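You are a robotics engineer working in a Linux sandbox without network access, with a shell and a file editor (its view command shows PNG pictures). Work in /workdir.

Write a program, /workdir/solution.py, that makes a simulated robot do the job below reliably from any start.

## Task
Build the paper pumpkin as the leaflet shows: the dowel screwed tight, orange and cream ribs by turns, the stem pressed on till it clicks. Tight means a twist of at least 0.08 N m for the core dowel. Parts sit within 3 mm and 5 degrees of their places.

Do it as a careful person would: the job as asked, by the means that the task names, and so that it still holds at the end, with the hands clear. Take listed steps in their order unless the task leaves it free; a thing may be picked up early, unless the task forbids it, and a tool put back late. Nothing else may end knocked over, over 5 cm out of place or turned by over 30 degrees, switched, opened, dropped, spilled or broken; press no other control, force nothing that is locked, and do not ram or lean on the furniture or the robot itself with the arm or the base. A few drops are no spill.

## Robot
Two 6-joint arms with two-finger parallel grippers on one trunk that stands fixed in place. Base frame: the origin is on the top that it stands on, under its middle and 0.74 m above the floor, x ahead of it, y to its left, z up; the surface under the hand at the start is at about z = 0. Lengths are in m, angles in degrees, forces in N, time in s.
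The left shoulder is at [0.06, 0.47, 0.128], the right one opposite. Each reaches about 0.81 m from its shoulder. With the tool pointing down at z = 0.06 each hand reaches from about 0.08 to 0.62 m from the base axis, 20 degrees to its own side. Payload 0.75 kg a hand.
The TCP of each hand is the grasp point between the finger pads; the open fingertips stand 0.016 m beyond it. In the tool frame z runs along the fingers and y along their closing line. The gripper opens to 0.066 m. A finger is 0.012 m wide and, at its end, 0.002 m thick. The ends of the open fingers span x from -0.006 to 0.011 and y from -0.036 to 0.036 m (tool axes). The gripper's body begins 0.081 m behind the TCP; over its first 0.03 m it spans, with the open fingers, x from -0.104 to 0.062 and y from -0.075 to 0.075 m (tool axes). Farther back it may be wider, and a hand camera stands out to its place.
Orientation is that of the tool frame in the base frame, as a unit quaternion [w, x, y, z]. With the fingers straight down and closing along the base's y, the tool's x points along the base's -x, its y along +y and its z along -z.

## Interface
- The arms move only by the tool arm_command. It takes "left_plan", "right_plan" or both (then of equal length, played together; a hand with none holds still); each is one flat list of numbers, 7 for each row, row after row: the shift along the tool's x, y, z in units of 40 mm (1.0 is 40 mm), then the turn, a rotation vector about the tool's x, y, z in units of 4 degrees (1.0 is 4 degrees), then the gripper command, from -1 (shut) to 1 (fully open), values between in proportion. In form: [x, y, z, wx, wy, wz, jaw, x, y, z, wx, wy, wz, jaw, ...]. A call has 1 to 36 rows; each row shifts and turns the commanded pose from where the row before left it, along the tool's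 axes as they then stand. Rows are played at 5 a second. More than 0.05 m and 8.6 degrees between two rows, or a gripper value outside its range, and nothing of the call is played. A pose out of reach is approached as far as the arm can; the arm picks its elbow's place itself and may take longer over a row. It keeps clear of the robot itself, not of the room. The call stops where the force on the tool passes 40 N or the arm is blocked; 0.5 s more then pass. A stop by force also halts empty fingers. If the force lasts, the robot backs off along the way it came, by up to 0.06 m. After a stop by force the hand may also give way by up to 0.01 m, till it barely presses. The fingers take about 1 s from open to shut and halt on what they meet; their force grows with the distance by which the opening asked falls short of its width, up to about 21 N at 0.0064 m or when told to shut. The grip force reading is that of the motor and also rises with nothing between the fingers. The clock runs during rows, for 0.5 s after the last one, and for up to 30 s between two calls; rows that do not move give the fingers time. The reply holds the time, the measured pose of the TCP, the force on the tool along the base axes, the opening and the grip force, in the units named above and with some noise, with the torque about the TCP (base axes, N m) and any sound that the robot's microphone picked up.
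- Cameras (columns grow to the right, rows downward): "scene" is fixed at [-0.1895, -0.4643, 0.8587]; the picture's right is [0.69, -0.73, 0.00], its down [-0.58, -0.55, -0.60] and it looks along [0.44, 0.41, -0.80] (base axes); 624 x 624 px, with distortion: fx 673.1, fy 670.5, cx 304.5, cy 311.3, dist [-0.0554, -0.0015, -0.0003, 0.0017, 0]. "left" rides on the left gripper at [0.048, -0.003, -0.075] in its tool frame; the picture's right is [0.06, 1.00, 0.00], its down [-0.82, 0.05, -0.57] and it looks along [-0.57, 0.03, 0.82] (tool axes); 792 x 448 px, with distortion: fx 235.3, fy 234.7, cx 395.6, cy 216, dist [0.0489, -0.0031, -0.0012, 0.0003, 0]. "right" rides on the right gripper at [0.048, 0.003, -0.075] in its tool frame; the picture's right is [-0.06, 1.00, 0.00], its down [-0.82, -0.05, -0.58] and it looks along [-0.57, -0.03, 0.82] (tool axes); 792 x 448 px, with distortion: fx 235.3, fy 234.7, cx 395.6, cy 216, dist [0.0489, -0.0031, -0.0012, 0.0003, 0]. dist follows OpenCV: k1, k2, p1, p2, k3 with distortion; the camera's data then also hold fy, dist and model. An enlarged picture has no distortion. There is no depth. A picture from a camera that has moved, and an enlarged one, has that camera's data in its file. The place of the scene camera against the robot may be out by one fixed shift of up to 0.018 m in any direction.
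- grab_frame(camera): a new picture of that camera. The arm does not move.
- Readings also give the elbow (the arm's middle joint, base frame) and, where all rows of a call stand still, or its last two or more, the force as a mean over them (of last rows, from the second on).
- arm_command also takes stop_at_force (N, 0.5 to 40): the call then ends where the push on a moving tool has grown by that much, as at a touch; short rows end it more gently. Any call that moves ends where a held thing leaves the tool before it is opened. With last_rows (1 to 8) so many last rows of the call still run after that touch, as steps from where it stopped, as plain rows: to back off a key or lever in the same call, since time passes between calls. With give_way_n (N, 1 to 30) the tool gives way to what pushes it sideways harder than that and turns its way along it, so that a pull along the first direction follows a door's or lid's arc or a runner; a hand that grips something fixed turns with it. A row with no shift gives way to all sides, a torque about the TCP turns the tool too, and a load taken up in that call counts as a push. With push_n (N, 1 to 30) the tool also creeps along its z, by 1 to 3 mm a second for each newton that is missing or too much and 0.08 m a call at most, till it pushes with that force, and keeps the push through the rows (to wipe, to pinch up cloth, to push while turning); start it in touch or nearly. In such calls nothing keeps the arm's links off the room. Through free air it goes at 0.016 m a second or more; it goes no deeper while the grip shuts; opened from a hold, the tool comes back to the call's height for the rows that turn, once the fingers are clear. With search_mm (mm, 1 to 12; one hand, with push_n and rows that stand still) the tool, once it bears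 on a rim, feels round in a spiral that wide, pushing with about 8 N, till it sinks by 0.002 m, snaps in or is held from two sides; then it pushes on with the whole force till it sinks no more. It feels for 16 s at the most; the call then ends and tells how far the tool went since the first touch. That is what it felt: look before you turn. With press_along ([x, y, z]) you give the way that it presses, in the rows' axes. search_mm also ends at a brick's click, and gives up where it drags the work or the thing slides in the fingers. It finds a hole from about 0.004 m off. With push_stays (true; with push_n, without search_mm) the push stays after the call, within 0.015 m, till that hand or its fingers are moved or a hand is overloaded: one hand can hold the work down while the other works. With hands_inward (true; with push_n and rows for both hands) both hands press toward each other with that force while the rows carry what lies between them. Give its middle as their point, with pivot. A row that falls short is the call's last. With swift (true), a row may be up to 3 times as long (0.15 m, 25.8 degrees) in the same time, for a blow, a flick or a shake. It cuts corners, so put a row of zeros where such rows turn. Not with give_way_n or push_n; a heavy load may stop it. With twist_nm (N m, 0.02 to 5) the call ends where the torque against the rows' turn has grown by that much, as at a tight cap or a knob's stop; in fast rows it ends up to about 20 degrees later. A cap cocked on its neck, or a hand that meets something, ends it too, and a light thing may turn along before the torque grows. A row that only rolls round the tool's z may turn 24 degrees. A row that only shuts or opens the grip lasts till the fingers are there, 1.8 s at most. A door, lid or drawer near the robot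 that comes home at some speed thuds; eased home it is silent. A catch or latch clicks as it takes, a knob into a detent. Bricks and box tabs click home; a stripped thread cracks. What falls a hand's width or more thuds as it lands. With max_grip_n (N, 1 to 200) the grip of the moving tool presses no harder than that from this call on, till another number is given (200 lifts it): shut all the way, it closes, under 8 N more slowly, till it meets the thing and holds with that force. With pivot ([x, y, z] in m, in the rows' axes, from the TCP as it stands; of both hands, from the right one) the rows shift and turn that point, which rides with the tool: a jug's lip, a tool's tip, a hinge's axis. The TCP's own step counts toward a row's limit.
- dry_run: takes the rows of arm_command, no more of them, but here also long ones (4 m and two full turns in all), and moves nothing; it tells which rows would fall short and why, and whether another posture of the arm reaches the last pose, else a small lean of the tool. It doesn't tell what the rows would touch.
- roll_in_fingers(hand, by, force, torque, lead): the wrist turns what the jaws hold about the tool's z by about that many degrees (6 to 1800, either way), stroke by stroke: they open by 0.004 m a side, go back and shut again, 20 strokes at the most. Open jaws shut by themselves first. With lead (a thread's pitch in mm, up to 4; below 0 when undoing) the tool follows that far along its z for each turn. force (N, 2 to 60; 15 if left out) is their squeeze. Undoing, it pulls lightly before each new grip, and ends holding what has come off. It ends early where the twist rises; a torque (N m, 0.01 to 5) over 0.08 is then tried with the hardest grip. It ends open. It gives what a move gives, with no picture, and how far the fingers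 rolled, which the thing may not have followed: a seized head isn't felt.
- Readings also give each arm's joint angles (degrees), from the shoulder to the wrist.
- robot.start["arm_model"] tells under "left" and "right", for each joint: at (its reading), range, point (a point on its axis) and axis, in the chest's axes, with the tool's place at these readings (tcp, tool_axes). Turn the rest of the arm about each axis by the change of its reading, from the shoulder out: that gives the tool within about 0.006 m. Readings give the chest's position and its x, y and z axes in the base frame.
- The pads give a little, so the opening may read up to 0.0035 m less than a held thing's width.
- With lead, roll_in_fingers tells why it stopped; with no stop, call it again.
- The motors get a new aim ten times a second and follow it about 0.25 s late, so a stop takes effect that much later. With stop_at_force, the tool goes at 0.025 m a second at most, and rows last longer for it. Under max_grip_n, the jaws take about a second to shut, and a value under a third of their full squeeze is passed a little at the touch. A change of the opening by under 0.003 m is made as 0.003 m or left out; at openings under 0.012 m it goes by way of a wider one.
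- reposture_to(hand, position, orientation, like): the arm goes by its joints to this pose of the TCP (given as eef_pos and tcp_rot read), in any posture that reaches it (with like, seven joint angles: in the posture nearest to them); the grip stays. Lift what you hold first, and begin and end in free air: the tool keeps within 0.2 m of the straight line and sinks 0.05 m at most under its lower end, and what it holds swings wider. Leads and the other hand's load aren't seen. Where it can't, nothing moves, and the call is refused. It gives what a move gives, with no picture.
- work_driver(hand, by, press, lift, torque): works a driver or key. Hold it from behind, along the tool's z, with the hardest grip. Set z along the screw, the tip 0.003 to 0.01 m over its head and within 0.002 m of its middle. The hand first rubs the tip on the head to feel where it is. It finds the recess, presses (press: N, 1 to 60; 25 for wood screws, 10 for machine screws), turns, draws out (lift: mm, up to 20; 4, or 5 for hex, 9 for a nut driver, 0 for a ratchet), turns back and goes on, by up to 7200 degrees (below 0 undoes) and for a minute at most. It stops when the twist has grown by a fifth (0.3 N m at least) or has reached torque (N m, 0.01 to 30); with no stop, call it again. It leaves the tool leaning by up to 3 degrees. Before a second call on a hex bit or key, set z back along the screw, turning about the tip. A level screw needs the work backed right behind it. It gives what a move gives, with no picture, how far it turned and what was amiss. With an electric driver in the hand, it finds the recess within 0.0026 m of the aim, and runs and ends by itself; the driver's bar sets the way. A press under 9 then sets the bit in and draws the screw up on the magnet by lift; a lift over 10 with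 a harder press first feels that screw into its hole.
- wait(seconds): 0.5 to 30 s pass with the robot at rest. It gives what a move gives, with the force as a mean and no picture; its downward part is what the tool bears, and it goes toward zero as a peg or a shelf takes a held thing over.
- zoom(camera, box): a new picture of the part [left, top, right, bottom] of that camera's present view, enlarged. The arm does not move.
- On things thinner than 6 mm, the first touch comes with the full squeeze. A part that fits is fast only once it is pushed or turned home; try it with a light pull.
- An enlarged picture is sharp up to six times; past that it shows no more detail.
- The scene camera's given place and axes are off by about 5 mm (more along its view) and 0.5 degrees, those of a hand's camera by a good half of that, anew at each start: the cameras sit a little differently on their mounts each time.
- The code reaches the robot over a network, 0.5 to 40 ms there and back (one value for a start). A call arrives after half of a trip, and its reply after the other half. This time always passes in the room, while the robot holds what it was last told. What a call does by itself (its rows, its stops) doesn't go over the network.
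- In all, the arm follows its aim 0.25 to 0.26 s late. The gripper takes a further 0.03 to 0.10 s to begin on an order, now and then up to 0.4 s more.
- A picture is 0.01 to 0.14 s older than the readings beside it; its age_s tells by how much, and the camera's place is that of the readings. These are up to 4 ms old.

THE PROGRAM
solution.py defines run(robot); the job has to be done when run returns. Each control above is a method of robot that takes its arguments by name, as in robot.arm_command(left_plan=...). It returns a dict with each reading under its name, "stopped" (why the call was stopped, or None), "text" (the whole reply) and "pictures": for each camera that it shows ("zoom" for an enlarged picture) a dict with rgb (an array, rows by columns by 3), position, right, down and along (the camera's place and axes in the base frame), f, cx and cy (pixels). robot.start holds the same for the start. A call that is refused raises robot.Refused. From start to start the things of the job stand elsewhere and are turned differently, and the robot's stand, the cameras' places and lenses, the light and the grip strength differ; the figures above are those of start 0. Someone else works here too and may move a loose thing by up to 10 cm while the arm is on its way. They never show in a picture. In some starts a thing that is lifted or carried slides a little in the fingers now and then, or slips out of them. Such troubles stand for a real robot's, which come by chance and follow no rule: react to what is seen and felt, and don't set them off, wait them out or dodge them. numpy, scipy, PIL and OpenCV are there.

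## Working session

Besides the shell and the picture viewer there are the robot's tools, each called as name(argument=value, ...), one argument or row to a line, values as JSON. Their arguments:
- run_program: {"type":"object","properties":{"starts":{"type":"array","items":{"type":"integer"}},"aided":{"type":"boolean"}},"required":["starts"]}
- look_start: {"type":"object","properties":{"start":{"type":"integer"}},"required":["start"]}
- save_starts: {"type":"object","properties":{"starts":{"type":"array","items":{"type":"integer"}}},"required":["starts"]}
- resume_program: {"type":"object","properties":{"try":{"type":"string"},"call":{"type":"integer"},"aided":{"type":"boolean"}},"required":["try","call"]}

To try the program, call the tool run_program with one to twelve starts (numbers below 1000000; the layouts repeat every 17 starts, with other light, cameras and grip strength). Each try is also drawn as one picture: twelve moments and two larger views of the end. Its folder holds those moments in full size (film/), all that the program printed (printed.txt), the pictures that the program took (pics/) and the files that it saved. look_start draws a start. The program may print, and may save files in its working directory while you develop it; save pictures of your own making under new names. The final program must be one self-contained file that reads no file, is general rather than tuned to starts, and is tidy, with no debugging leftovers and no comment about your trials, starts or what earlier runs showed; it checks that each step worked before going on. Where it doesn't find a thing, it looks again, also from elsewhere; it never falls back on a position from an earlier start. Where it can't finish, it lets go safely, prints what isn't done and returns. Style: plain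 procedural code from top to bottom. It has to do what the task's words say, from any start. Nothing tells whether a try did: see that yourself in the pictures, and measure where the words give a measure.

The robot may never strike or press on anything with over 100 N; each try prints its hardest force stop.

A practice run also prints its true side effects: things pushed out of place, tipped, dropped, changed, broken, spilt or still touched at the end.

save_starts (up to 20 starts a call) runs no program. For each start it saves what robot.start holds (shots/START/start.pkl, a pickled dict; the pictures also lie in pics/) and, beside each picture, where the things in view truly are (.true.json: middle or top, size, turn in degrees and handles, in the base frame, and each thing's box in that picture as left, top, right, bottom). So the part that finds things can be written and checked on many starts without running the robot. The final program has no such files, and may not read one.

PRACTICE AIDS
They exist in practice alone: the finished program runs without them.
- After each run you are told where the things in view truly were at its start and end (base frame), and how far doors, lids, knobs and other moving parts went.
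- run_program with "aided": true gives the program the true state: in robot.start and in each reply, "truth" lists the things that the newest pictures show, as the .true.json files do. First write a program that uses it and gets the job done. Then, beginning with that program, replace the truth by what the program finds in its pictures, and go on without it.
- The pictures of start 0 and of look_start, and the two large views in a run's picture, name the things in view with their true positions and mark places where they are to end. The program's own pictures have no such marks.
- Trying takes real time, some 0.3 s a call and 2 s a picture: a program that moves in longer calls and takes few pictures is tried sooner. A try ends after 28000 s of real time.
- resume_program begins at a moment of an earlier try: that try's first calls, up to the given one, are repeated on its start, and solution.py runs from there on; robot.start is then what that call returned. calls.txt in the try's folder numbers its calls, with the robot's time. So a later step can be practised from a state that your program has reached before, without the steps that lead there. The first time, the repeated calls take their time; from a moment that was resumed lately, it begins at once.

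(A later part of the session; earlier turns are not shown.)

```bash
cd /workdir && ls && wc src/*.py
```

```text
__pycache__
an1.py
an10.py
an11.py
an12.py
an13.py
an14.py
an15.py
an16.py
an17.py
an18.py
an19.py
an2.py
an20.py
an21.py
an22.py
an23.py
an24.py
an25.py
an26.py
an27.py
an28.py
an29.py
an3.py
an4.py
an5.py
an6.py
an7.py
an8.py
an9.py
cam.py
dev.py
dry.py
dryall.sh
ed.py
exp_insert.py
harness.py
kin.py
lg.py
mock.py
models.py
mont.py
pics
plot.py
runs
shots
show.py
sol_full.py
solution.py
src
src_old1
src_old2
src_old3
st.py
st2.py
start0
t1.py
v
vis.py
  107   419  3352 src/a_base.py
  107   745  5516 src/b_shapes.py
  114   578  4262 src/c_world.py
  232  1588 12038 src/d_vision.py
  264  1514 12000 src/e_motion.py
   87   536  4206 src/f_start.py
  156  1015  8093 src/g_find.py
  213  1305  9327 src/h_handle.py
  389  2213 17774 src/i_job.py
   66   172  1940 src/z_run.py
 1735 10085 78508 total
```

```bash
cd /workdir && cat src/a_base.py src/b_shapes.py src/c_world.py
```

```text
"""Builds the paper pumpkin. Lengths are in mm; angles in degrees unless they are joint angles."""
import cv2
import numpy as np
from scipy.optimize import least_squares
from scipy.spatial import ConvexHull
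from scipy.spatial.transform import Rotation

X, Y, Z = np.eye(3)
SAME = np.eye(4)
HANDS = {'left': 1, 'right': -1}
OTHER = {'left': 'right', 'right': 'left'}
RANDOM = np.random.default_rng(0)
norm = np.linalg.norm
inv = np.linalg.inv


class Trouble(Exception):
    """A step did not work."""


# ---------------------------------------------------------------- poses

def shift(x, y, z):
    pose = np.eye(4)
    pose[:3, 3] = x, y, z
    return pose


def turn(axis, degrees):
    pose = np.eye(4)
    pose[:3, :3] = cv2.Rodrigues(np.radians(degrees) * np.asarray(axis, float))[0]
    return pose


def motion(twists):
    """The pose, or poses, of [shift, rotation vector]."""
    poses = np.tile(SAME, twists.shape[:-1] + (1, 1))
    poses[..., :3, :3] = Rotation.from_rotvec(twists[..., 3:]).as_matrix()
    poses[..., :3, 3] = twists[..., :3]
    return poses


def twist(pose):
    return np.r_[pose[:3, 3], Rotation.from_matrix(pose[:3, :3]).as_rotvec()]


def adjoint(pose):
    matrix = np.kron(np.eye(2), pose[:3, :3])
    matrix[:3, 3:] = np.cross(pose[:3, 3], pose[:3, :3].T).T
    return matrix


def apply(pose, points):
    return np.asarray(points, float) @ pose[:3, :3].T + pose[:3, 3]


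def unit(vector):
    return vector / (norm(vector, axis=-1, keepdims=True) + 1e-12)


def bearing(vector):
    return np.degrees(np.arctan2(vector[1], vector[0]))


def tilt(pose):
    return np.degrees(np.arccos(np.clip(pose[2, 2], -1, 1)))


def wrap(degrees, period=360):
    return (degrees + period / 2) % period - period / 2


def about(point, rotation):
    return shift(*point) @ rotation @ shift(*-np.asarray(point))


# ---------------------------------------------------------------- arm geometry

AXES = (2, 1, 1, 0, 1, 0)
LOWEST = np.radians([-120, -20, 32, -85, 14, -167])
HIGHEST = np.radians([120, 68, 150, 85, 121, 167])
UPPER_ARM, FOREARM, TOOL = np.hypot(60, 300), 300, 199.8


def links(joints):
    """The poses of the six links and of the tool, from the shoulder."""
    steps = (SAME, SAME, shift(60, 0, 300) @ turn(Y, -90), shift(FOREARM, 0, 0), SAME, SAME)
    poses = [SAME]
    for step, axis, angle in zip(steps, AXES, np.degrees(joints)):
        poses.append(poses[-1] @ step @ turn(SAME[axis, :3], angle))
    return poses[1:] + [poses[-1] @ shift(TOOL, 0, 0) @ turn(Y, 90)]


def joints_for(tool):
    """The joint angles for a tool pose given from the shoulder; out of reach, the arm is straight."""
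    wrist = apply(tool, [0, 0, -TOOL])
    bend = np.arccos(np.clip((wrist @ wrist - UPPER_ARM ** 2 - FOREARM ** 2) / (2 * UPPER_ARM * FOREARM), -1, 1))
    crook = np.arctan2(60, 300)
    waist = np.arctan2(wrist[1], wrist[0])
    shoulder = (np.arctan2(norm(wrist[:2]), wrist[2]) - crook
                - np.arctan2(FOREARM * np.sin(bend), UPPER_ARM + FOREARM * np.cos(bend)))
    forearm = turn(Z, np.degrees(waist)) @ turn(Y, np.degrees(shoulder + bend + crook) - 90)
    rest = forearm.T @ tool @ turn(Y, -90)
    return np.array([waist, shoulder, bend + crook, np.arctan2(rest[1, 0], -rest[2, 0]),
                     np.arccos(np.clip(rest[0, 0], -1, 1)), np.arctan2(rest[0, 1], rest[0, 2])])


# ---------------------------------------------------------------- shapes
# A shape is (edges, solids). A row of edges is a piece of an edge: its middle, its run,
# the normals of its two faces, and whether it is sharp. A solid is the planes of a convex body.

def edge(start, end, normal_a, normal_b, sharp=True):
    count = max(1, round(norm(end - start)))
    middles = start + (np.arange(count)[:, None] + .5) / count * (end - start)
    return np.c_[middles, np.tile([*(end - start) / count, *normal_a, *normal_b, sharp], (count, 1))]


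def solid(points):
    return np.unique(ConvexHull(points).equations.round(4), axis=0)


def loft(rings, ends=(True, True)):
    """The body through a stack of outlines, each anticlockwise seen from the next."""
    rings = np.array(rings, float)
    ahead = np.roll(rings, -1, 1)
    sides = unit(np.cross((ahead - rings)[1:] + (ahead - rings)[:-1], rings[1:] - rings[:-1]))
    faces = [np.tile(-Z, (rings.shape[1], 1)), *sides, np.tile(Z, (rings.shape[1], 1))]
    drawn = [ends[0]] + [True] * (len(rings) - 2) + [ends[1]]
    rows = []
    for level, ring in enumerate(rings):
        for i, corner in enumerate(ring):
            below, above = faces[level][i], faces[level + 1][i]
            if drawn[level]:
                rows.append(edge(corner, ahead[level, i], below, above, below @ above < .75))
            if level < len(sides):
                before = sides[level, i - 1]
                rows.append(edge(corner, rings[level + 1, i], before, above, before @ above < .75))
    return np.vstack(rows), [solid(np.vstack(rings[i:i + 2])) for i in range(len(sides))]


def prism(outline, bottom, top, ends=(True, True)):
    return loft([[(x, y, z) for x, y in outline] for z in (bottom, top)], ends)


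def circle(radius, count=32):
    angles = np.arange(count) * 2 * np.pi / count
    return radius * np.c_[np.cos(angles), np.sin(angles)]


def rectangle(x0, x1, y0, y1):
    return [(x0, y0), (x1, y0), (x1, y1), (x0, y1)]


def box(x0, x1, y0, y1, z0, z1):
    return prism(rectangle(x0, x1, y0, y1), z0, z1)


def lathe(profile, ends=(True, True)):
    return loft([[(x, y, z) for x, y in circle(radius, 24)] for radius, z in profile], ends)


def mouth(outline, z, normal=Z):
    """The rim of a hole in a level face."""
    corners = np.array([(x, y, z) for x, y in outline], float)
    return np.vstack([edge(a, b, normal, normal) for a, b in zip(corners, np.roll(corners, -1, 0))]), []


def moved(pose, shape):
    edges = shape[0].copy()
    edges[:, :12] = (edges[:, :12].reshape(-1, 3) @ pose[:3, :3].T).reshape(-1, 12)
    edges[:, :3] += pose[:3, 3]
    return edges, [planes @ inv(pose) for planes in shape[1]]


def join(*shapes):
    return np.vstack([edges for edges, _ in shapes]), [planes for _, solids in shapes for planes in solids]


PLINTH_TOP, RACK_TOP, STUD, TAB, SHOULDER, DOWEL, RING = 20, 18, 12, 13.3, 100.3, 132.3, 8
RIB_BODY = [(62.4, 0), (69.4, 2), (74.6, 6.1), (79.5, 11.2), (83.4, 16.7), (86.1, 21.4), (89.2, 28.9),
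            (91.3, 37), (92.1, 45.1), (92, 51.6), (91.2, 58.1), (89.3, 65.8), (86.4, 73.1), (83.2, 78.8),
            (79.5, 84.1), (74.1, 89.6), (68.9, 93.6), (63.3, 96.7), (57.2, 99.2), (51.3, 100.3), (44.6, 100.6),
            (38, 99.6), (31, 97.7), (24.6, 95.6), (13.7, 87.7), (13.7, 0)]
RIB_TAB = [(23, 0), (23, -TAB), (52, -TAB), (52, 0)]
SLOT_MOUTH = mouth([(22.3, -1.85), (52.6, -1.85), (52.6, 1.85), (33, 1.85), (22.3, 0)], PLINTH_TOP)
BLADE = [(66.5, .7), (50.5, 10.7), (43.3, 19.1), (32.9, 16.1), (21.6, 20.1), (15.2, 9.9), (6.8, 7.4)]
BLADE = [(x, -y) for x, y in BLADE[::-1]] + BLADE
STEM = [(10, 0), (10, 11), (8.5, 24), (9.2, 33.7)]
SHAPES = {
    'plinth': join(prism(circle(62, 60), 0, PLINTH_TOP), lathe([(2.9, PLINTH_TOP), (2.9, PLINTH_TOP + STUD)]),
                   *[moved(turn(Z, 36 * i), SLOT_MOUTH) for i in range(10)]),
    'rack': box(-110, 110, -110, 110, 0, RACK_TOP),
    'rib': moved(turn(X, 90), (prism(RIB_BODY + RIB_TAB, -1.5, 1.5)[0],
                               prism(RIB_BODY, -1.5, 1.5)[1] + prism(RIB_TAB, -1.5, 1.5)[1])),
    'dowel': join(lathe([(9, 0), (9, SHOULDER)]), lathe([(4, SHOULDER), (4, DOWEL - 3), (2.2, DOWEL)], (False, True))),
    'crown': (join(prism(circle(23.5 + 1.5 * np.cos(np.arange(60)[:, None] * np.pi / 3), 60), 0, RING),
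                   mouth(circle(4.35), RING), mouth(circle(4.35), 0, -Z))[0], prism(circle(22.5, 20), 0, RING)[1]),
    'leaf': join(lathe([(10, 0), (10, RING)]), prism(BLADE, 5, 7), mouth(circle(4.3), RING), mouth(circle(4.3), 0, -Z)),
    'stem': join(lathe(STEM), mouth(circle(4.5), 0, -Z)),
    'leaflet': moved(turn(Y, 12), box(0, 150, -300, 200, -20, 350)),
    'pole': join(prism(circle(25, 8), 0, 700), prism(circle(58, 8), 0, 70)),
}
FINGER = join(loft([[(x, y, z) for x, y in outline] for outline, z in (
                  (rectangle(-23, 22, 4.7, 19), -39.5), (rectangle(-1, 10.5, 0, 2), 16))]),
              loft([[(x, y, z) for x, y in outline] for outline, z in (
                  (rectangle(-28, 25, 6, 28), -81), (rectangle(-30, 31, 6, 23), -55),
                  (rectangle(-27, 29, 5, 21), -47), (rectangle(-23, 22, 4.7, 19), -39.5))]))
PALM = join(box(-27, 27, -75, 75, -112, -81), box(-30, 30, -26, 26, -225, -112), box(-110, -27, -24, 24, -142, -95))
TIP = np.array([4.7, 0, 16])
LENS = box(34, 64, -11, 11, -96, -68)
FOREARM_SHAPE = box(-20, FOREARM + 20, -40, 40, -28, 28)
FOOT = join(prism(circle(112, 12), -128, -115), prism(circle(85, 12), -115, -85), prism(circle(122, 16), -85, 30))


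# ---------------------------------------------------------------- what is known
# Each thing has a pose on its parent (None is the table). The arms' own errors (foot, joint
# zeros, camera mount) are kept in the same way, and one Kalman filter covers them all.

RIBS = {'left': [f'orange rib {i}' for i in range(1, 6)], 'right': [f'cream rib {i}' for i in range(1, 6)]}
LEAVES = ['leaf 1', 'leaf 2']
THINGS = ['plinth', 'left rack', 'right rack', 'dowel', *RIBS['left'], *RIBS['right'], 'crown', *LEAVES,
          'stem', 'leaflet', 'pole']
KIND = {name: next(word for word in name.split() if word in SHAPES) for name in THINGS}
BLOCKS = [hand + part for hand in HANDS for part in (' foot', ' zeros', '', ' camera')] + THINGS
SPAN = {name: slice(6 * i, 6 * i + 6) for i, name in enumerate(BLOCKS)}
COVARIANCE = np.zeros((6 * len(BLOCKS), 6 * len(BLOCKS)))
POSE, PARENT, ZEROS, PLACE, LAST_SEEN, DONE = {}, {}, {}, {}, {}, set()
ARM = {hand: {} for hand in HANDS}
LINK = {}


def loosen(name, doubt, axes=SAME):
    """Adds to the doubt about a pose: mm along and degrees about three axes, given from the thing."""
    spread = adjoint(axes) * np.r_[doubt[:3], np.radians(doubt[3:])]
    COVARIANCE[SPAN[name], SPAN[name]] += spread @ spread.T


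def assume(name, parent, pose, doubt, axes=SAME):
    PARENT[name], POSE[name] = parent, pose
    COVARIANCE[SPAN[name]] = COVARIANCE[:, SPAN[name]] = 0
    loosen(name, doubt, axes)


def forget(name):
    if name in POSE:
        LAST_SEEN[name] = cloud(name).mean(0)
        del POSE[name], PARENT[name]


def snapshot():
    return dict(POSE), dict(ZEROS), COVARIANCE.copy()


def recall(known):
    POSE.update(known[0])
    ZEROS.update(known[1])
    COVARIANCE[:] = known[2]


def children(parent):
    return [name for name in THINGS if name in POSE and PARENT[name] == parent]


def family(name):
    return [name] + [member for child in children(name) for member in family(child)]


def where(name, arms=ARM):
    if name is None:
        return SAME
    if name in HANDS:
        return POSE[name + ' foot'] @ links(arms[name]['joints'] + ZEROS[name])[-1] @ POSE[name]
    return where(PARENT[name], arms) @ POSE[name]


def sway(name, arms=ARM):
    """How a pose in the room follows each number of the filter."""
    if name is None:
        return np.zeros((6, len(COVARIANCE)))
    matrix = sway(PARENT[name], arms)
    matrix[:, SPAN[name]] = adjoint(where(name, arms))
    if name in HANDS:
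        poses = links(arms[name]['joints'] + ZEROS[name])
        matrix[:, SPAN[name + ' zeros']] = np.transpose(
            [adjoint(POSE[name + ' foot'] @ pose)[:, 3 + axis] for pose, axis in zip(poses, AXES)])
    return matrix


def relation(name, observer, arms=ARM):
    """The pose of one thing from another, and how it follows the filter, in the first one's axes."""
    pose = where(name, arms)
    return inv(where(observer, arms)) @ pose, adjoint(inv(pose)) @ (sway(name, arms) - sway(observer, arms))


def hand_parts(tool, width):
    return [(tool @ shift(0, width / 2, 0), FINGER),
            (tool @ np.diag([1, -1, 1, 1]) @ shift(0, width / 2, 0), FINGER), (tool, PALM), (tool, LENS)]


def arm_parts(hand, arms=ARM):
    forearm = POSE[hand + ' foot'] @ links(arms[hand]['joints'] + ZEROS[hand])[2]
    return hand_parts(where(hand, arms), arms[hand]['width']) + [(forearm, FOREARM_SHAPE)]


def thing_parts(names, arms=ARM):
    return [(where(name, arms), SHAPES[KIND[name]]) for name in names if name in POSE]


def solids_of(parts, grow=0):
    return [planes @ inv(pose) - [0, 0, 0, grow] for pose, (_, solids) in parts for planes in solids]


def points_of(parts, spacing=4):
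    return np.vstack([apply(pose, edges[edges[:, 12] > 0, :3][::spacing]) for pose, (edges, _) in parts])


def distance(points, solids):
    """About the least distance from the points to the solids; below 0 inside."""
    middle = (points.min(0) + points.max(0)) / 2
    half = points.max(0) - middle
    bounds = [(planes[:, :3] @ middle + planes[:, 3] - abs(planes[:, :3]) @ half).max() for planes in solids]
    least = 60
    for i in np.argsort(bounds):
        if bounds[i] < least:
            least = min(least, (solids[i][:, :3] @ points.T + solids[i][:, 3:]).max(0).min())
    return least
```

```bash
cd /workdir && cat src/d_vision.py src/e_motion.py
```

```text
# ---------------------------------------------------------------- seeing

def pixels(picture, points):
    """Where points, given in the camera's axes, lie in the picture."""
    return points[..., :2] / np.maximum(points[..., 2:], 1) * picture['f'] + [picture['cx'], picture['cy']]


def sample(image, spots):
    """The image at the given spots; zero outside it."""
    spots = np.float32(spots)
    values = cv2.remap(image, spots.reshape(len(spots), -1, 2), None, cv2.INTER_LINEAR)
    return values.reshape(spots.shape[:-1] + image.shape[2:])


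def lens_pose(lens):
    pose = shift(*1000 * np.array(lens['position']))
    pose[:3, :3] = Rotation.from_matrix(np.transpose([lens['right'], lens['down'], lens['along']])).as_matrix()
    return pose


def photograph(eye, points=None, margin=12):
    """A picture of a hand's camera, enlarged so that it just holds the given points of the room."""
    lens = LINK['robot'].start['pictures'][eye]
    size = np.array(lens['rgb'].shape[1::-1])
    low, high = np.zeros(2), size
    if points is not None:
        spots = pixels(lens, apply(inv(where(eye + ' camera')), points))
        spread = np.clip((spots - size / 2) / lens['f'], -2, 2)
        spots += spread * lens['f'] * lens['dist'][0] * (spread ** 2).sum(1, keepdims=True)
        low, high = np.clip(spots.min(0) - margin, 0, size), np.clip(spots.max(0) + margin, 0, size)
    half = size / 2 * max(((high - low) / size).max(), 1 / 6)
    middle = np.clip((low + high) / 2, half, size - half)
    reply = LINK['robot'].zoom(camera=eye, box=[int(value) for value in (*middle - half, *middle + half)])
    return develop(dict(reply['pictures']['zoom'], eye=eye, arms={side: dict(ARM[side]) for side in HANDS}))


def develop(picture):
    """Adds the picture's slopes of brightness and colour, and what the fingers leave free of it."""
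    smooth = cv2.GaussianBlur(np.float32(picture['rgb']), (0, 0), .8)
    tones = cv2.transform(smooth, np.float32([[.33, .33, .33], [1, -1, 0], [.5, .5, -1]]))
    light = cv2.GaussianBlur(tones[..., 0], (0, 0), 5)[..., None] + 40
    picture['slopes'] = [cv2.Scharr(tones, -1, *way, scale=1 / 32) / light for way in ((1, 0), (0, 1))]
    picture['camera'] = camera = picture['eye'] + ' camera'
    free = np.zeros(light.shape[:2], np.float32)
    free[3:-3, 3:-3] = 1
    for pose, (edges, _) in hand_parts(inv(POSE[camera]), picture['arms'][picture['eye']]['width'])[:2]:
        for part in (edges[:, 2] > -40, edges[:, 2] < -39):
            cv2.fillConvexPoly(free, cv2.convexHull(np.int32(pixels(picture, apply(pose, edges[part, :3])))), 0)
    doubt = np.sqrt(COVARIANCE[SPAN[camera], SPAN[camera]][:2, :2].trace())
    picture['free'] = cv2.erode(free, np.ones((int(picture['f'] * (.6 + doubt) / 45) + 3,) * 2))
    return picture


def grain(picture, blur):
    """The picture's edges as vectors at twice their angle, so that light and dark may swap."""
    if blur not in picture:
        across, down = picture['slopes']
        field = np.dstack([(across ** 2 - down ** 2).sum(2), 2 * (across * down).sum(2)])
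        strength = norm(field, axis=2) + 1e-9
        field *= (np.clip((np.sqrt(strength) - .006) / .04, 0, 1) * picture['free'] / strength)[..., None]
        for width in BLURS:
            picture[width] = cv2.GaussianBlur(field, (0, 0), width) * np.float32(np.hypot(1, width / 1.5))
    return picture[blur]


def hidden(eye, points, solids):
    """Which points lie behind one of the solids."""
    result = np.zeros(len(points), bool)
    for planes in solids:
        near, far = planes[:, :3] @ eye + planes[:, 3], points @ planes[:, :3].T + planes[:, 3]
        maybe = np.flatnonzero(~((near > 0) & (far > 0)).any(1))
        if len(maybe):
            far = far[maybe]
            crossing = near / (near - far + 1e-12)
            result[maybe] |= np.where(near > 0, crossing, 0).max(1) < np.where(far > 0, crossing, 1).min(1)
    return result


def edges_of(name):
    """A thing's edges. A rack or the plinth is seen together with what is well known to stand on it."""
    edges = SHAPES[KIND[name]][0]
    standing = [child for child in children(name) if KIND[child] in ('rib', 'dowel')]
    for child in standing:
        planes = SHAPES[KIND[child]][1][0] @ inv(POSE[child])
        edges = edges[(edges[:, :3] @ planes[:, :3].T + planes[:, 3]).max(1) > 1.2]
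    return np.vstack([edges] + [moved(POSE[child], SHAPES[KIND[child]])[0] for child in standing
                                if np.diag(COVARIANCE)[SPAN[child]][3] < np.radians(1.5) ** 2])


def facing(edges, eye):
    """Which edges show from the eye, or from each of the eyes, if nothing is in the way."""
    first, second = (eye @ edges[:, k:k + 3].T > (edges[:, :3] * edges[:, k:k + 3]).sum(1) for k in (6, 9))
    return (first != second) | (first & (edges[:, 12] > 0))


def outline_in(picture, name, most=400):
    """The edges of a thing that should show in the picture, evenly spaced."""
    arms = picture['arms']
    camera, pose = where(picture['camera'], arms), where(name, arms)
    edges = edges_of(name)
    edges = edges[facing(edges, (inv(pose) @ camera)[:3, 3])]
    spots, ends = (pixels(picture, apply(inv(camera) @ pose, edges[:, :3] + k * edges[:, 3:6])) for k in (0, 1))
    lengths = np.cumsum(norm(ends - spots, axis=1) * (sample(picture['free'], spots) > .9))
    edges = edges[np.diff(lengths // max(3, lengths[-1] / most), prepend=0) > 0]
    solids = solids_of(thing_parts(THINGS[:-2], arms), -.2)
    solids += solids_of([part for hand in HANDS if hand != picture['eye'] for part in arm_parts(hand, arms)], 1)
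    return edges[~hidden(camera[:3, 3], apply(pose, edges[:, :3]), solids)]


def edge_geometry(picture, view, edges):
    """Each edge's spot and normal in the picture, and how far a twist of the thing moves it along that."""
    points = apply(view, edges[:, :3])
    spots = pixels(picture, points)
    normals = unit(pixels(picture, points + .1 * edges[:, 3:6] @ view[:3, :3].T) - spots)[:, ::-1] * [1, -1]
    depth = np.maximum(points[:, 2:], 1)
    pull = (np.c_[normals, -(normals * points[:, :2] / depth).sum(1)] * picture['f'] / depth) @ view[:3, :3]
    return spots, normals, np.c_[pull, np.cross(edges[:, :3], pull)]


def edges_near(picture, spots, normals, reach):
    """The offsets and strengths (0 to 1) of the four best edges across each spot."""
    steps = np.arange(-reach - 1, reach + 2)
    line = spots[:, None, None] + normals[:, None, None] * steps[:, None, None]
    line = line + (normals[:, ::-1] * [1, -1])[:, None, None] * np.array([[-1.5], [0], [1.5]])
    right, down = (sample(slope, line).mean(2) for slope in picture['slopes'])
    cos, sin = normals.T[:, :, None, None]
    across, along = norm(right * cos + down * sin, axis=2), norm(down * cos - right * sin, axis=2)
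    before, here, after = across[:, :-2], across[:, 1:-1], across[:, 2:]
    strengths = np.where((here > before) & (here >= after), here - 1.5 * along[:, 1:-1], 0)
    offsets = steps[1:-1] + np.clip(.5 * (before - after) / np.minimum(before - 2 * here + after, -1e-9), -1, 1)
    best = np.argsort(-strengths, 1)[:, :4]
    return np.take_along_axis(offsets, best, 1), np.clip((np.take_along_axis(strengths, best, 1) - .004) / .03, 0, 1)


BLURS = (6, 3, 1.5)


def likeness(picture, views, edges, blur):
    """How well the picture shows these edges, for each of many poses from the camera."""
    turns, shifts = np.float32(views[:, :3, :3]).transpose(0, 2, 1), np.float32(views[:, None, :3, 3])
    points, runs = np.float32(edges[:, :3]) @ turns + shifts, np.float32(edges[:, 3:6]) @ turns
    spots = pixels(picture, points)
    right, down = (runs[..., k] * points[..., 2] - runs[..., 2] * points[..., k] for k in (0, 1))
    field = sample(grain(picture, blur), spots)
    match = (field[..., 0] * (down ** 2 - right ** 2) - field[..., 1] * 2 * right * down) / (right ** 2 + down ** 2 + 1e-9)
    return (np.clip(match, 0, 1) + .2 * (1 - sample(picture['free'], spots))).mean(1)


def search(picture, name, edges, view, ways, sizes):
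    """The likeliest pose from the camera among those that the doubt allows."""
    edges = edges[::len(edges) // 120 + 1]

    def merit(draws, blur):
        return np.concatenate([likeness(picture, view @ motion(part @ ways.T), edges, blur) - .003 * (part ** 2).sum(1)
                               for part in np.array_split(draws, len(draws) // 1000 + 1)])

    draws = RANDOM.normal(0, 1.2, (int(np.clip(150 * np.maximum(sizes / 3, 1).prod(), 300, 80000)), 6))
    draws[0] = 0
    best = draws[np.argsort(-merit(draws, BLURS[0]))[:10 + len(draws) // 600]]
    for blur in np.repeat(BLURS, 3):
        draws = best[:, None] + RANDOM.normal(size=(len(best), 20, 6)) * np.minimum(.5, .5 * blur / sizes)
        draws[:, 0] = best
        merits = merit(draws.reshape(-1, 6), blur).reshape(len(best), -1)
        best = draws[np.arange(len(best)), merits.argmax(1)]
    return view @ motion(ways @ best[merits.max(1).argmax()])


def doubt_in(picture, name, edges):
    """The independent ways in which a thing may be off in the picture, and their sizes in pixels."""
    view, follows = relation(name, picture['camera'], picture['arms'])
    root = np.linalg.cholesky(follows @ COVARIANCE @ follows.T + 1e-10 * np.eye(6))
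    _, sizes, ways = np.linalg.svd(edge_geometry(picture, view, edges)[2] @ root, full_matrices=False)
    return root @ ways.T, sizes / np.sqrt(len(edges)) + 1e-6


def correct(before, change):
    """Sets every pose to what it was, moved by the filter's change."""
    poses, zeros = before
    for name, step in zip(BLOCKS, motion(change.reshape(-1, 6))):
        if name in poses:
            POSE[name] = poses[name] @ step
    for hand in HANDS:
        ZEROS[hand] = zeros[hand] + change[SPAN[hand + ' zeros']]


def track(picture, name, needed=.45, roam=True):
    """Fits a thing to the picture. Gives the share of its edges that were found, or None if it is out of view.

    What is known changes only if that share is at least the needed one."""
    edges = outline_in(picture, name)
    if len(edges) < 20:
        return None
    camera, arms = picture['camera'], picture['arms']
    before, change = (dict(POSE), dict(ZEROS)), np.zeros(len(COVARIANCE))
    view, follows = relation(name, camera, arms)

    def step(weight, pull):
        gain = COVARIANCE @ follows.T @ inv(np.eye(6) + weight @ follows @ COVARIANCE @ follows.T)
        change[:] = gain @ (pull + weight @ follows @ change)
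        correct(before, change)
        return gain @ weight @ follows, *relation(name, camera, arms)

    ways, sizes = doubt_in(picture, name, edges)
    if roam and sizes[0] > 1.5:
        found = search(picture, name, edges, view, ways, sizes)
        rows = edge_geometry(picture, found, edges)[2]
        for _ in range(4):
            _, view, follows = step(rows.T @ rows / 30, rows.T @ rows / 30 @ twist(inv(view) @ found))
    for reach in (7, 4, 3):
        edges = outline_in(picture, name)
        if len(edges) < 20:
            correct(before, 0 * change)
            return None
        spots, normals, rows = edge_geometry(picture, view, edges)
        noise = np.hypot(.5, .12 * norm(rows[:, :3], axis=1))
        offsets, strengths = edges_near(picture, spots, normals, reach)
        for width in (.8, .55, .4):
            gone = ((pixels(picture, apply(view, edges[:, :3])) - spots) * normals).sum(1)
            misses = offsets - gone[:, None]
            trust = strengths / (1 + (misses / (width * reach)) ** 2) ** 2
            chosen = np.arange(len(edges)), trust.argmax(1)
            weights = trust[chosen] / noise ** 2 / (1 + trust[chosen].sum() / 60)
            learnt, view, follows = step(rows.T * weights @ rows, rows.T @ (weights * misses[chosen]))
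    share = np.mean((abs(misses[chosen]) < 2 * noise) & (strengths[chosen] > .1))
    if share >= needed:
        COVARIANCE[:] -= learnt @ COVARIANCE
        COVARIANCE[:] = (COVARIANCE + COVARIANCE.T) / 2
    else:
        correct(before, 0 * change)
    return share


# ---------------------------------------------------------------- moving

SLACK = np.radians([5, 2, 1.5, 5, 3, 5])
STIFFNESS = np.array([43e3, 265e3, 227e3, 78e3, 37e3, 10e3])


def shoulder(hand):
    return shift(60, 470 * HANDS[hand], 128)


def reading(reply, hand):
    """The tool's pose from the shoulder, as the motors tell it."""
    pose = shift(*1000 * np.array(reply[hand + '_eef_pos']))
    pose[:3, :3] = Rotation.from_quat(np.roll(reply[hand + '_tcp_rot'], -1)).as_matrix()
    return inv(shoulder(hand)) @ pose


def note(reply):
    """Takes in the readings of a reply."""
    for hand in HANDS:
        ARM[hand].update(joints=joints_for(reading(reply, hand)), width=1000 * reply[hand + '_gripper_width'],
                         force=np.array(reply.get(hand + '_mean force', reply[hand + '_ft_force'])),
                         torque=np.array(reply[hand + '_ft_torque']))
        assume(hand, hand + ' foot', SAME, (.2, .2, .2, .07, .07, .07))
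    return reply


def posture(hand, tool):
    """The joint readings at which the tool truly has this pose in the room."""
    joints = joints_for(inv(POSE[hand + ' foot']) @ tool) - ZEROS[hand]
    return np.radians(wrap(np.degrees(joints)))


def within_limits(hand, tool):
    return np.clip(posture(hand, tool), LOWEST - SLACK, HIGHEST + SLACK)


def tool_at(hand, joints):
    return POSE[hand + ' foot'] @ links(joints + ZEROS[hand])[-1]


def leeway(hand, tool):
    """How many degrees the joints stay short of their limits; below 0 the pose is out of reach."""
    joints = posture(hand, tool)
    return np.degrees(np.minimum(joints - LOWEST, HIGHEST - joints).min())


def softness(joints, push=0):
    """How far the joints' aims must lead to bear the arm and push down, and their play from friction."""
    poses = links(joints)
    tip, span = apply(poses[-1], TIP), norm(poses[3][:2, 3] + poses[-1][:2, 3]) / 2
    torques = [pose[:3, axis] @ np.cross(tip - pose[:3, 3], -push * Z) for pose, axis in zip(poses, AXES)]
    lead = torques / STIFFNESS + np.radians([0, -.0035, .0013, 0, 0, 0]) * span
    return lead, np.radians([.15, .3 + .0017 * span, .5, .16, .3, .14])


def aim_at_reading(hand, reply):
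    ARM[hand].update(aim=reading(reply, hand), side=np.zeros(6))


def rebase(hand, reply):
    """Makes the arm aim at where it is, when its aim has been lost track of."""
    aim_at_reading(hand, reply)
    try:
        note(LINK['robot'].reposture_to(hand=hand, position=reply[hand + '_eef_pos'],
                                        orientation=reply[hand + '_tcp_rot'], like=reply[hand + '_joint angles']))
    except LINK['robot'].Refused:
        pass


def play(hand, steps, **options):
    """Sends steps of the aim to the robot, as rows."""
    jaw = np.clip(ARM[hand]['opening'] / 33 - 1, -1, 1)
    for first in range(0, len(steps), 36):
        rows = [[*step[:3] / 40, *np.degrees(step[3:]) / 4, jaw] for step in steps[first:first + 36]]
        reply = note(LINK['robot'].arm_command(**{hand + '_plan': np.ravel(rows).tolist()}, **options))
        if reply['stopped']:
            aim_at_reading(hand, reply)
            if 'torque grew' in reply['text']:
                break
            raise Trouble(f'the {hand} arm was stopped ({reply["stopped"]})')
        if 'out of reach' in reply['text']:
            rebase(hand, reply)
            raise Trouble(f'the {hand} arm fell short')
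        if 'leant' in reply['text']:
            raise Trouble(f'the {hand} arm met something')
    return reply


def drive(hand, postures, push=0, learn=1, **options):
    """Takes the arm through the postures, a row each, leading every joint by its sag and its play.

    In free air, a share of what the arm misses at the end is learnt for the next move."""
    arm, steps = ARM[hand], []
    for before, joints in zip([arm['joints'], *postures], postures):
        lead, spare = softness(joints, push)
        arm['side'] = np.clip(arm['side'] + np.degrees(joints - before) / .03, -1, 1)
        aim, length = links(joints + lead + arm['bias'] + arm['side'] * (spare + arm['play']))[-1], 2
        while length > 1:
            step = twist(inv(arm['aim']) @ aim)
            length = max(norm(step[:3]) / 48, np.degrees(norm(step[3:])) / 8.4, 1)
            steps.append(step / np.ceil(length))
            arm['aim'] = arm['aim'] @ motion(steps[-1])
    reply = play(hand, steps, **options)
    miss = learn * np.clip(postures[-1] - arm['joints'], -.03, .03)
    arm['bias'] = arm['bias'] + .33 * miss * abs(arm['side'])
    arm['play'] = np.clip(arm['play'] + .08 * miss * arm['side'], -spare / 2, spare / 2)
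    return reply


def paced(postures, pace):
    """Rows along a list of postures, at most about pace mm apart, easing in and out."""
    fine = np.vstack([np.linspace(a, b, 12, endpoint=False) for a, b in zip(postures, postures[1:])] + [postures[-1]])
    poses = [links(joints)[-1] for joints in fine]
    steps = np.array([twist(inv(a) @ b) for a, b in zip(poses, poses[1:])])
    costs = np.maximum(norm(steps[:, :3], axis=1) / pace, np.degrees(norm(steps[:, 3:], axis=1)) / min(7.5, pace))
    progress = np.r_[0, np.cumsum(costs + 1e-9)]
    count = int(np.ceil(progress[-1] + .9))
    strides = np.minimum(1, .5 * np.minimum(np.arange(count) + 1, count - np.arange(count)))
    marks = np.cumsum(strides) / strides.sum() * progress[-1]
    return list(np.transpose([np.interp(marks, progress, column) for column in fine.T]))


def surroundings(hand, ignore=(), extra=()):
    """The points and solids of all that this hand must not touch."""
    parts = thing_parts([name for name in THINGS if name not in family(hand) and name not in ignore])
    parts += arm_parts(OTHER[hand]) * (OTHER[hand] not in ignore) + [(POSE[hand + ' foot'], FOOT)] + list(extra)
    room = [np.array([[0., 0, 1, -LINK['floor']]]), np.array([[0., 1, 0, 610]])]
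    return points_of(parts, 6), solids_of(parts) + room


def bare_clearance(tool, around, width, load=()):
    """The room left round a hand at a pose."""
    parts = hand_parts(tool, width) + [(tool @ POSE[name], SHAPES[KIND[name]]) for name in load]
    points = points_of(parts)
    near = around[0][((around[0] > points.min(0) - 30) & (around[0] < points.max(0) + 30)).all(1)]
    return min(distance(points, around[1]), distance(near, solids_of(parts)) if len(near) else 60)


def clearance(hand, tool, around):
    """The room left round the hand, and what it holds, at a pose."""
    return bare_clearance(tool, around, max(ARM[hand]['width'], ARM[hand]['opening']), children(hand))


def raised(hand, tool, height, spare=0):
    """The pose that much higher, leaning toward the shoulder as far as the reach demands."""
    tool = shift(0, 0, height) @ tool
    hinge = unit(np.cross(tool[:3, 3] - shoulder(hand)[:3, 3], Z))
    for _ in range(40):
        joints = posture(hand, tool)
        if np.degrees(min(joints[2] - LOWEST[2], HIGHEST[4] - joints[4])) > spare:
            break
        tool = about(apply(tool, [0, 0, 60]), turn(hinge, 1)) @ tool
    return tool


def room_along(hand, postures, around):
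    """The least clearance on the way through these postures."""
    room = 60
    for start, end in zip(postures, postures[1:]):
        way = np.linspace(start, end, 3 + int(np.max(abs(end - start) * [25, 25, 20, 15, 15, 6])))
        for joints in way[RANDOM.permutation(len(way))]:
            room = min(room, clearance(hand, tool_at(hand, joints), around))
            if room < 8:
                return room
    return room


def travel(hand, tool, pace=30):
    """Goes to a pose through free air: up as far as needed, across (if need be by a detour), and down."""
    around, here = surroundings(hand), where(hand)
    best = -np.inf, None
    for attempt in range(160):
        level = min(here[2, 3], tool[2, 3]) + 20 * (attempt % 16)
        up, down = (column(hand, end, level - end[2, 3]) for end in (here, tool))
        detour = RANDOM.normal(0, (.1, .06, .06, .05, .05, 0)) * np.sqrt(attempt // 16)
        middle = np.clip((up[-1] + down[-1]) / 2 + detour, LOWEST, HIGHEST)
        room = room_along(hand, [up[-1], middle, down[-1]], around)
        if room > best[0] + 2:
            best = room, up[1:] + [middle] + down[::-1]
        if room > 20:
            break
    if best[0] < 8:
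        raise Trouble(f'the {hand} hand has no free way')
    drive(hand, paced([ARM[hand]['joints']] + best[1], pace))


def close_up(eye, *names, margin=14):
    points = np.vstack([cloud(name) for name in names])
    return photograph(eye, np.vstack([points + margin * way for way in (X, Y, Z, -X, -Y, -Z)]), 4)


def refit(name, pictures, doubt, axes=SAME, scales=(1, 3)):
    """Fits a thing that may have moved by about this doubt, or some times as far. Tells whether it was found."""
    before, best = snapshot(), (0, None)
    for scale in scales:
        for order in [pictures, pictures[::-1]][:len(pictures)]:
            loosen(name, np.multiply(doubt, scale), axes)
            shares = [share for share in [track(picture, name, .5) for picture in order] if share is not None] or [0]
            if min(shares) > .7:
                return True
            best = max(best, (np.mean(shares), snapshot()), key=lambda pair: pair[0])
            recall(before)
    if best[0] > .62:
        recall(best[1])
    return best[0] > .62


def glide(hand, tool, pace=8, **options):
    """Goes straight to a pose, leaning where the reach demands it."""
    start = where(hand)
    poses = [start @ motion(twist(inv(start) @ tool) * share) for share in np.linspace(0, 1, 7)[1:]]
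    postures = [within_limits(hand, raised(hand, pose, 0, -1.2)) for pose in poses]
    return drive(hand, paced([ARM[hand]['joints']] + postures, pace), **options)


def set_jaws(hand, opening, push=0):
    """Opens or shuts the fingers, with the arm at ease where it is."""
    ARM[hand].update(opening=opening, side=np.zeros(6))
    drive(hand, [ARM[hand]['joints']] * int(2 + abs(opening - ARM[hand]['width']) / 14), push, 0)


def column(hand, tool, height):
    """The postures from a pose straight up."""
    return [within_limits(hand, raised(hand, tool, level)) for level in np.linspace(0, max(height, 0), 6)]


def viewpoint(hand, target, span, azimuth, slant, roll):
    """The tool pose that shows a point above the fingers, from that far off and that way."""
    sight = shift(*target) @ turn(Z, azimuth) @ turn(Y, slant) @ turn(Z, roll - azimuth) @ shift(0, 0, span) @ turn(Y, 180)
    return sight @ turn(Y, 11) @ shift(*-POSE[hand + ' camera'][:3, 3])


def vantage(hand, points, span, slants=(0, 20, 40), dislike=lambda azimuth, slant: slant / 40, extra=()):
    """The handiest free pose from which the hand's camera sees these points."""
    target, around = (points.min(0) + points.max(0)) / 2, surroundings(hand, extra=extra)
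    screens = solids_of(thing_parts(THINGS) + arm_parts(OTHER[hand]), -.3)
    views = []
    for slant in slants:
        for azimuth in range(0, 360, 20) if slant else (0,):
            eye = apply(viewpoint(hand, target, span, azimuth, slant, 0), POSE[hand + ' camera'][:3, 3])
            cost = dislike(azimuth, slant) + 5 * hidden(eye, points, screens).mean()
            for roll in range(0, 360, 30):
                tool = viewpoint(hand, target, span, azimuth, slant, roll)
                if leeway(hand, tool) > 3:
                    views.append((cost + .3 * abs(posture(hand, tool) - ARM[hand]['joints']).max(), len(views), tool))
    for _, _, tool in sorted(views):
        if clearance(hand, tool, around) > 30:
            return tool
    if span > 500:
        raise Trouble(f'the {hand} hand finds no place to look from')
    return vantage(hand, points, span * 1.25, {*slants, 30, 50}, dislike, extra)


def cloud(name, count=40):
    """Some points of a thing, in the room."""
    points = points_of(thing_parts([name]), 1)
    return points[::len(points) // count + 1]


def park(hand):
    travel(hand, shift(350, 400 * HANDS[hand], 230) @ turn(Y, 180))
```

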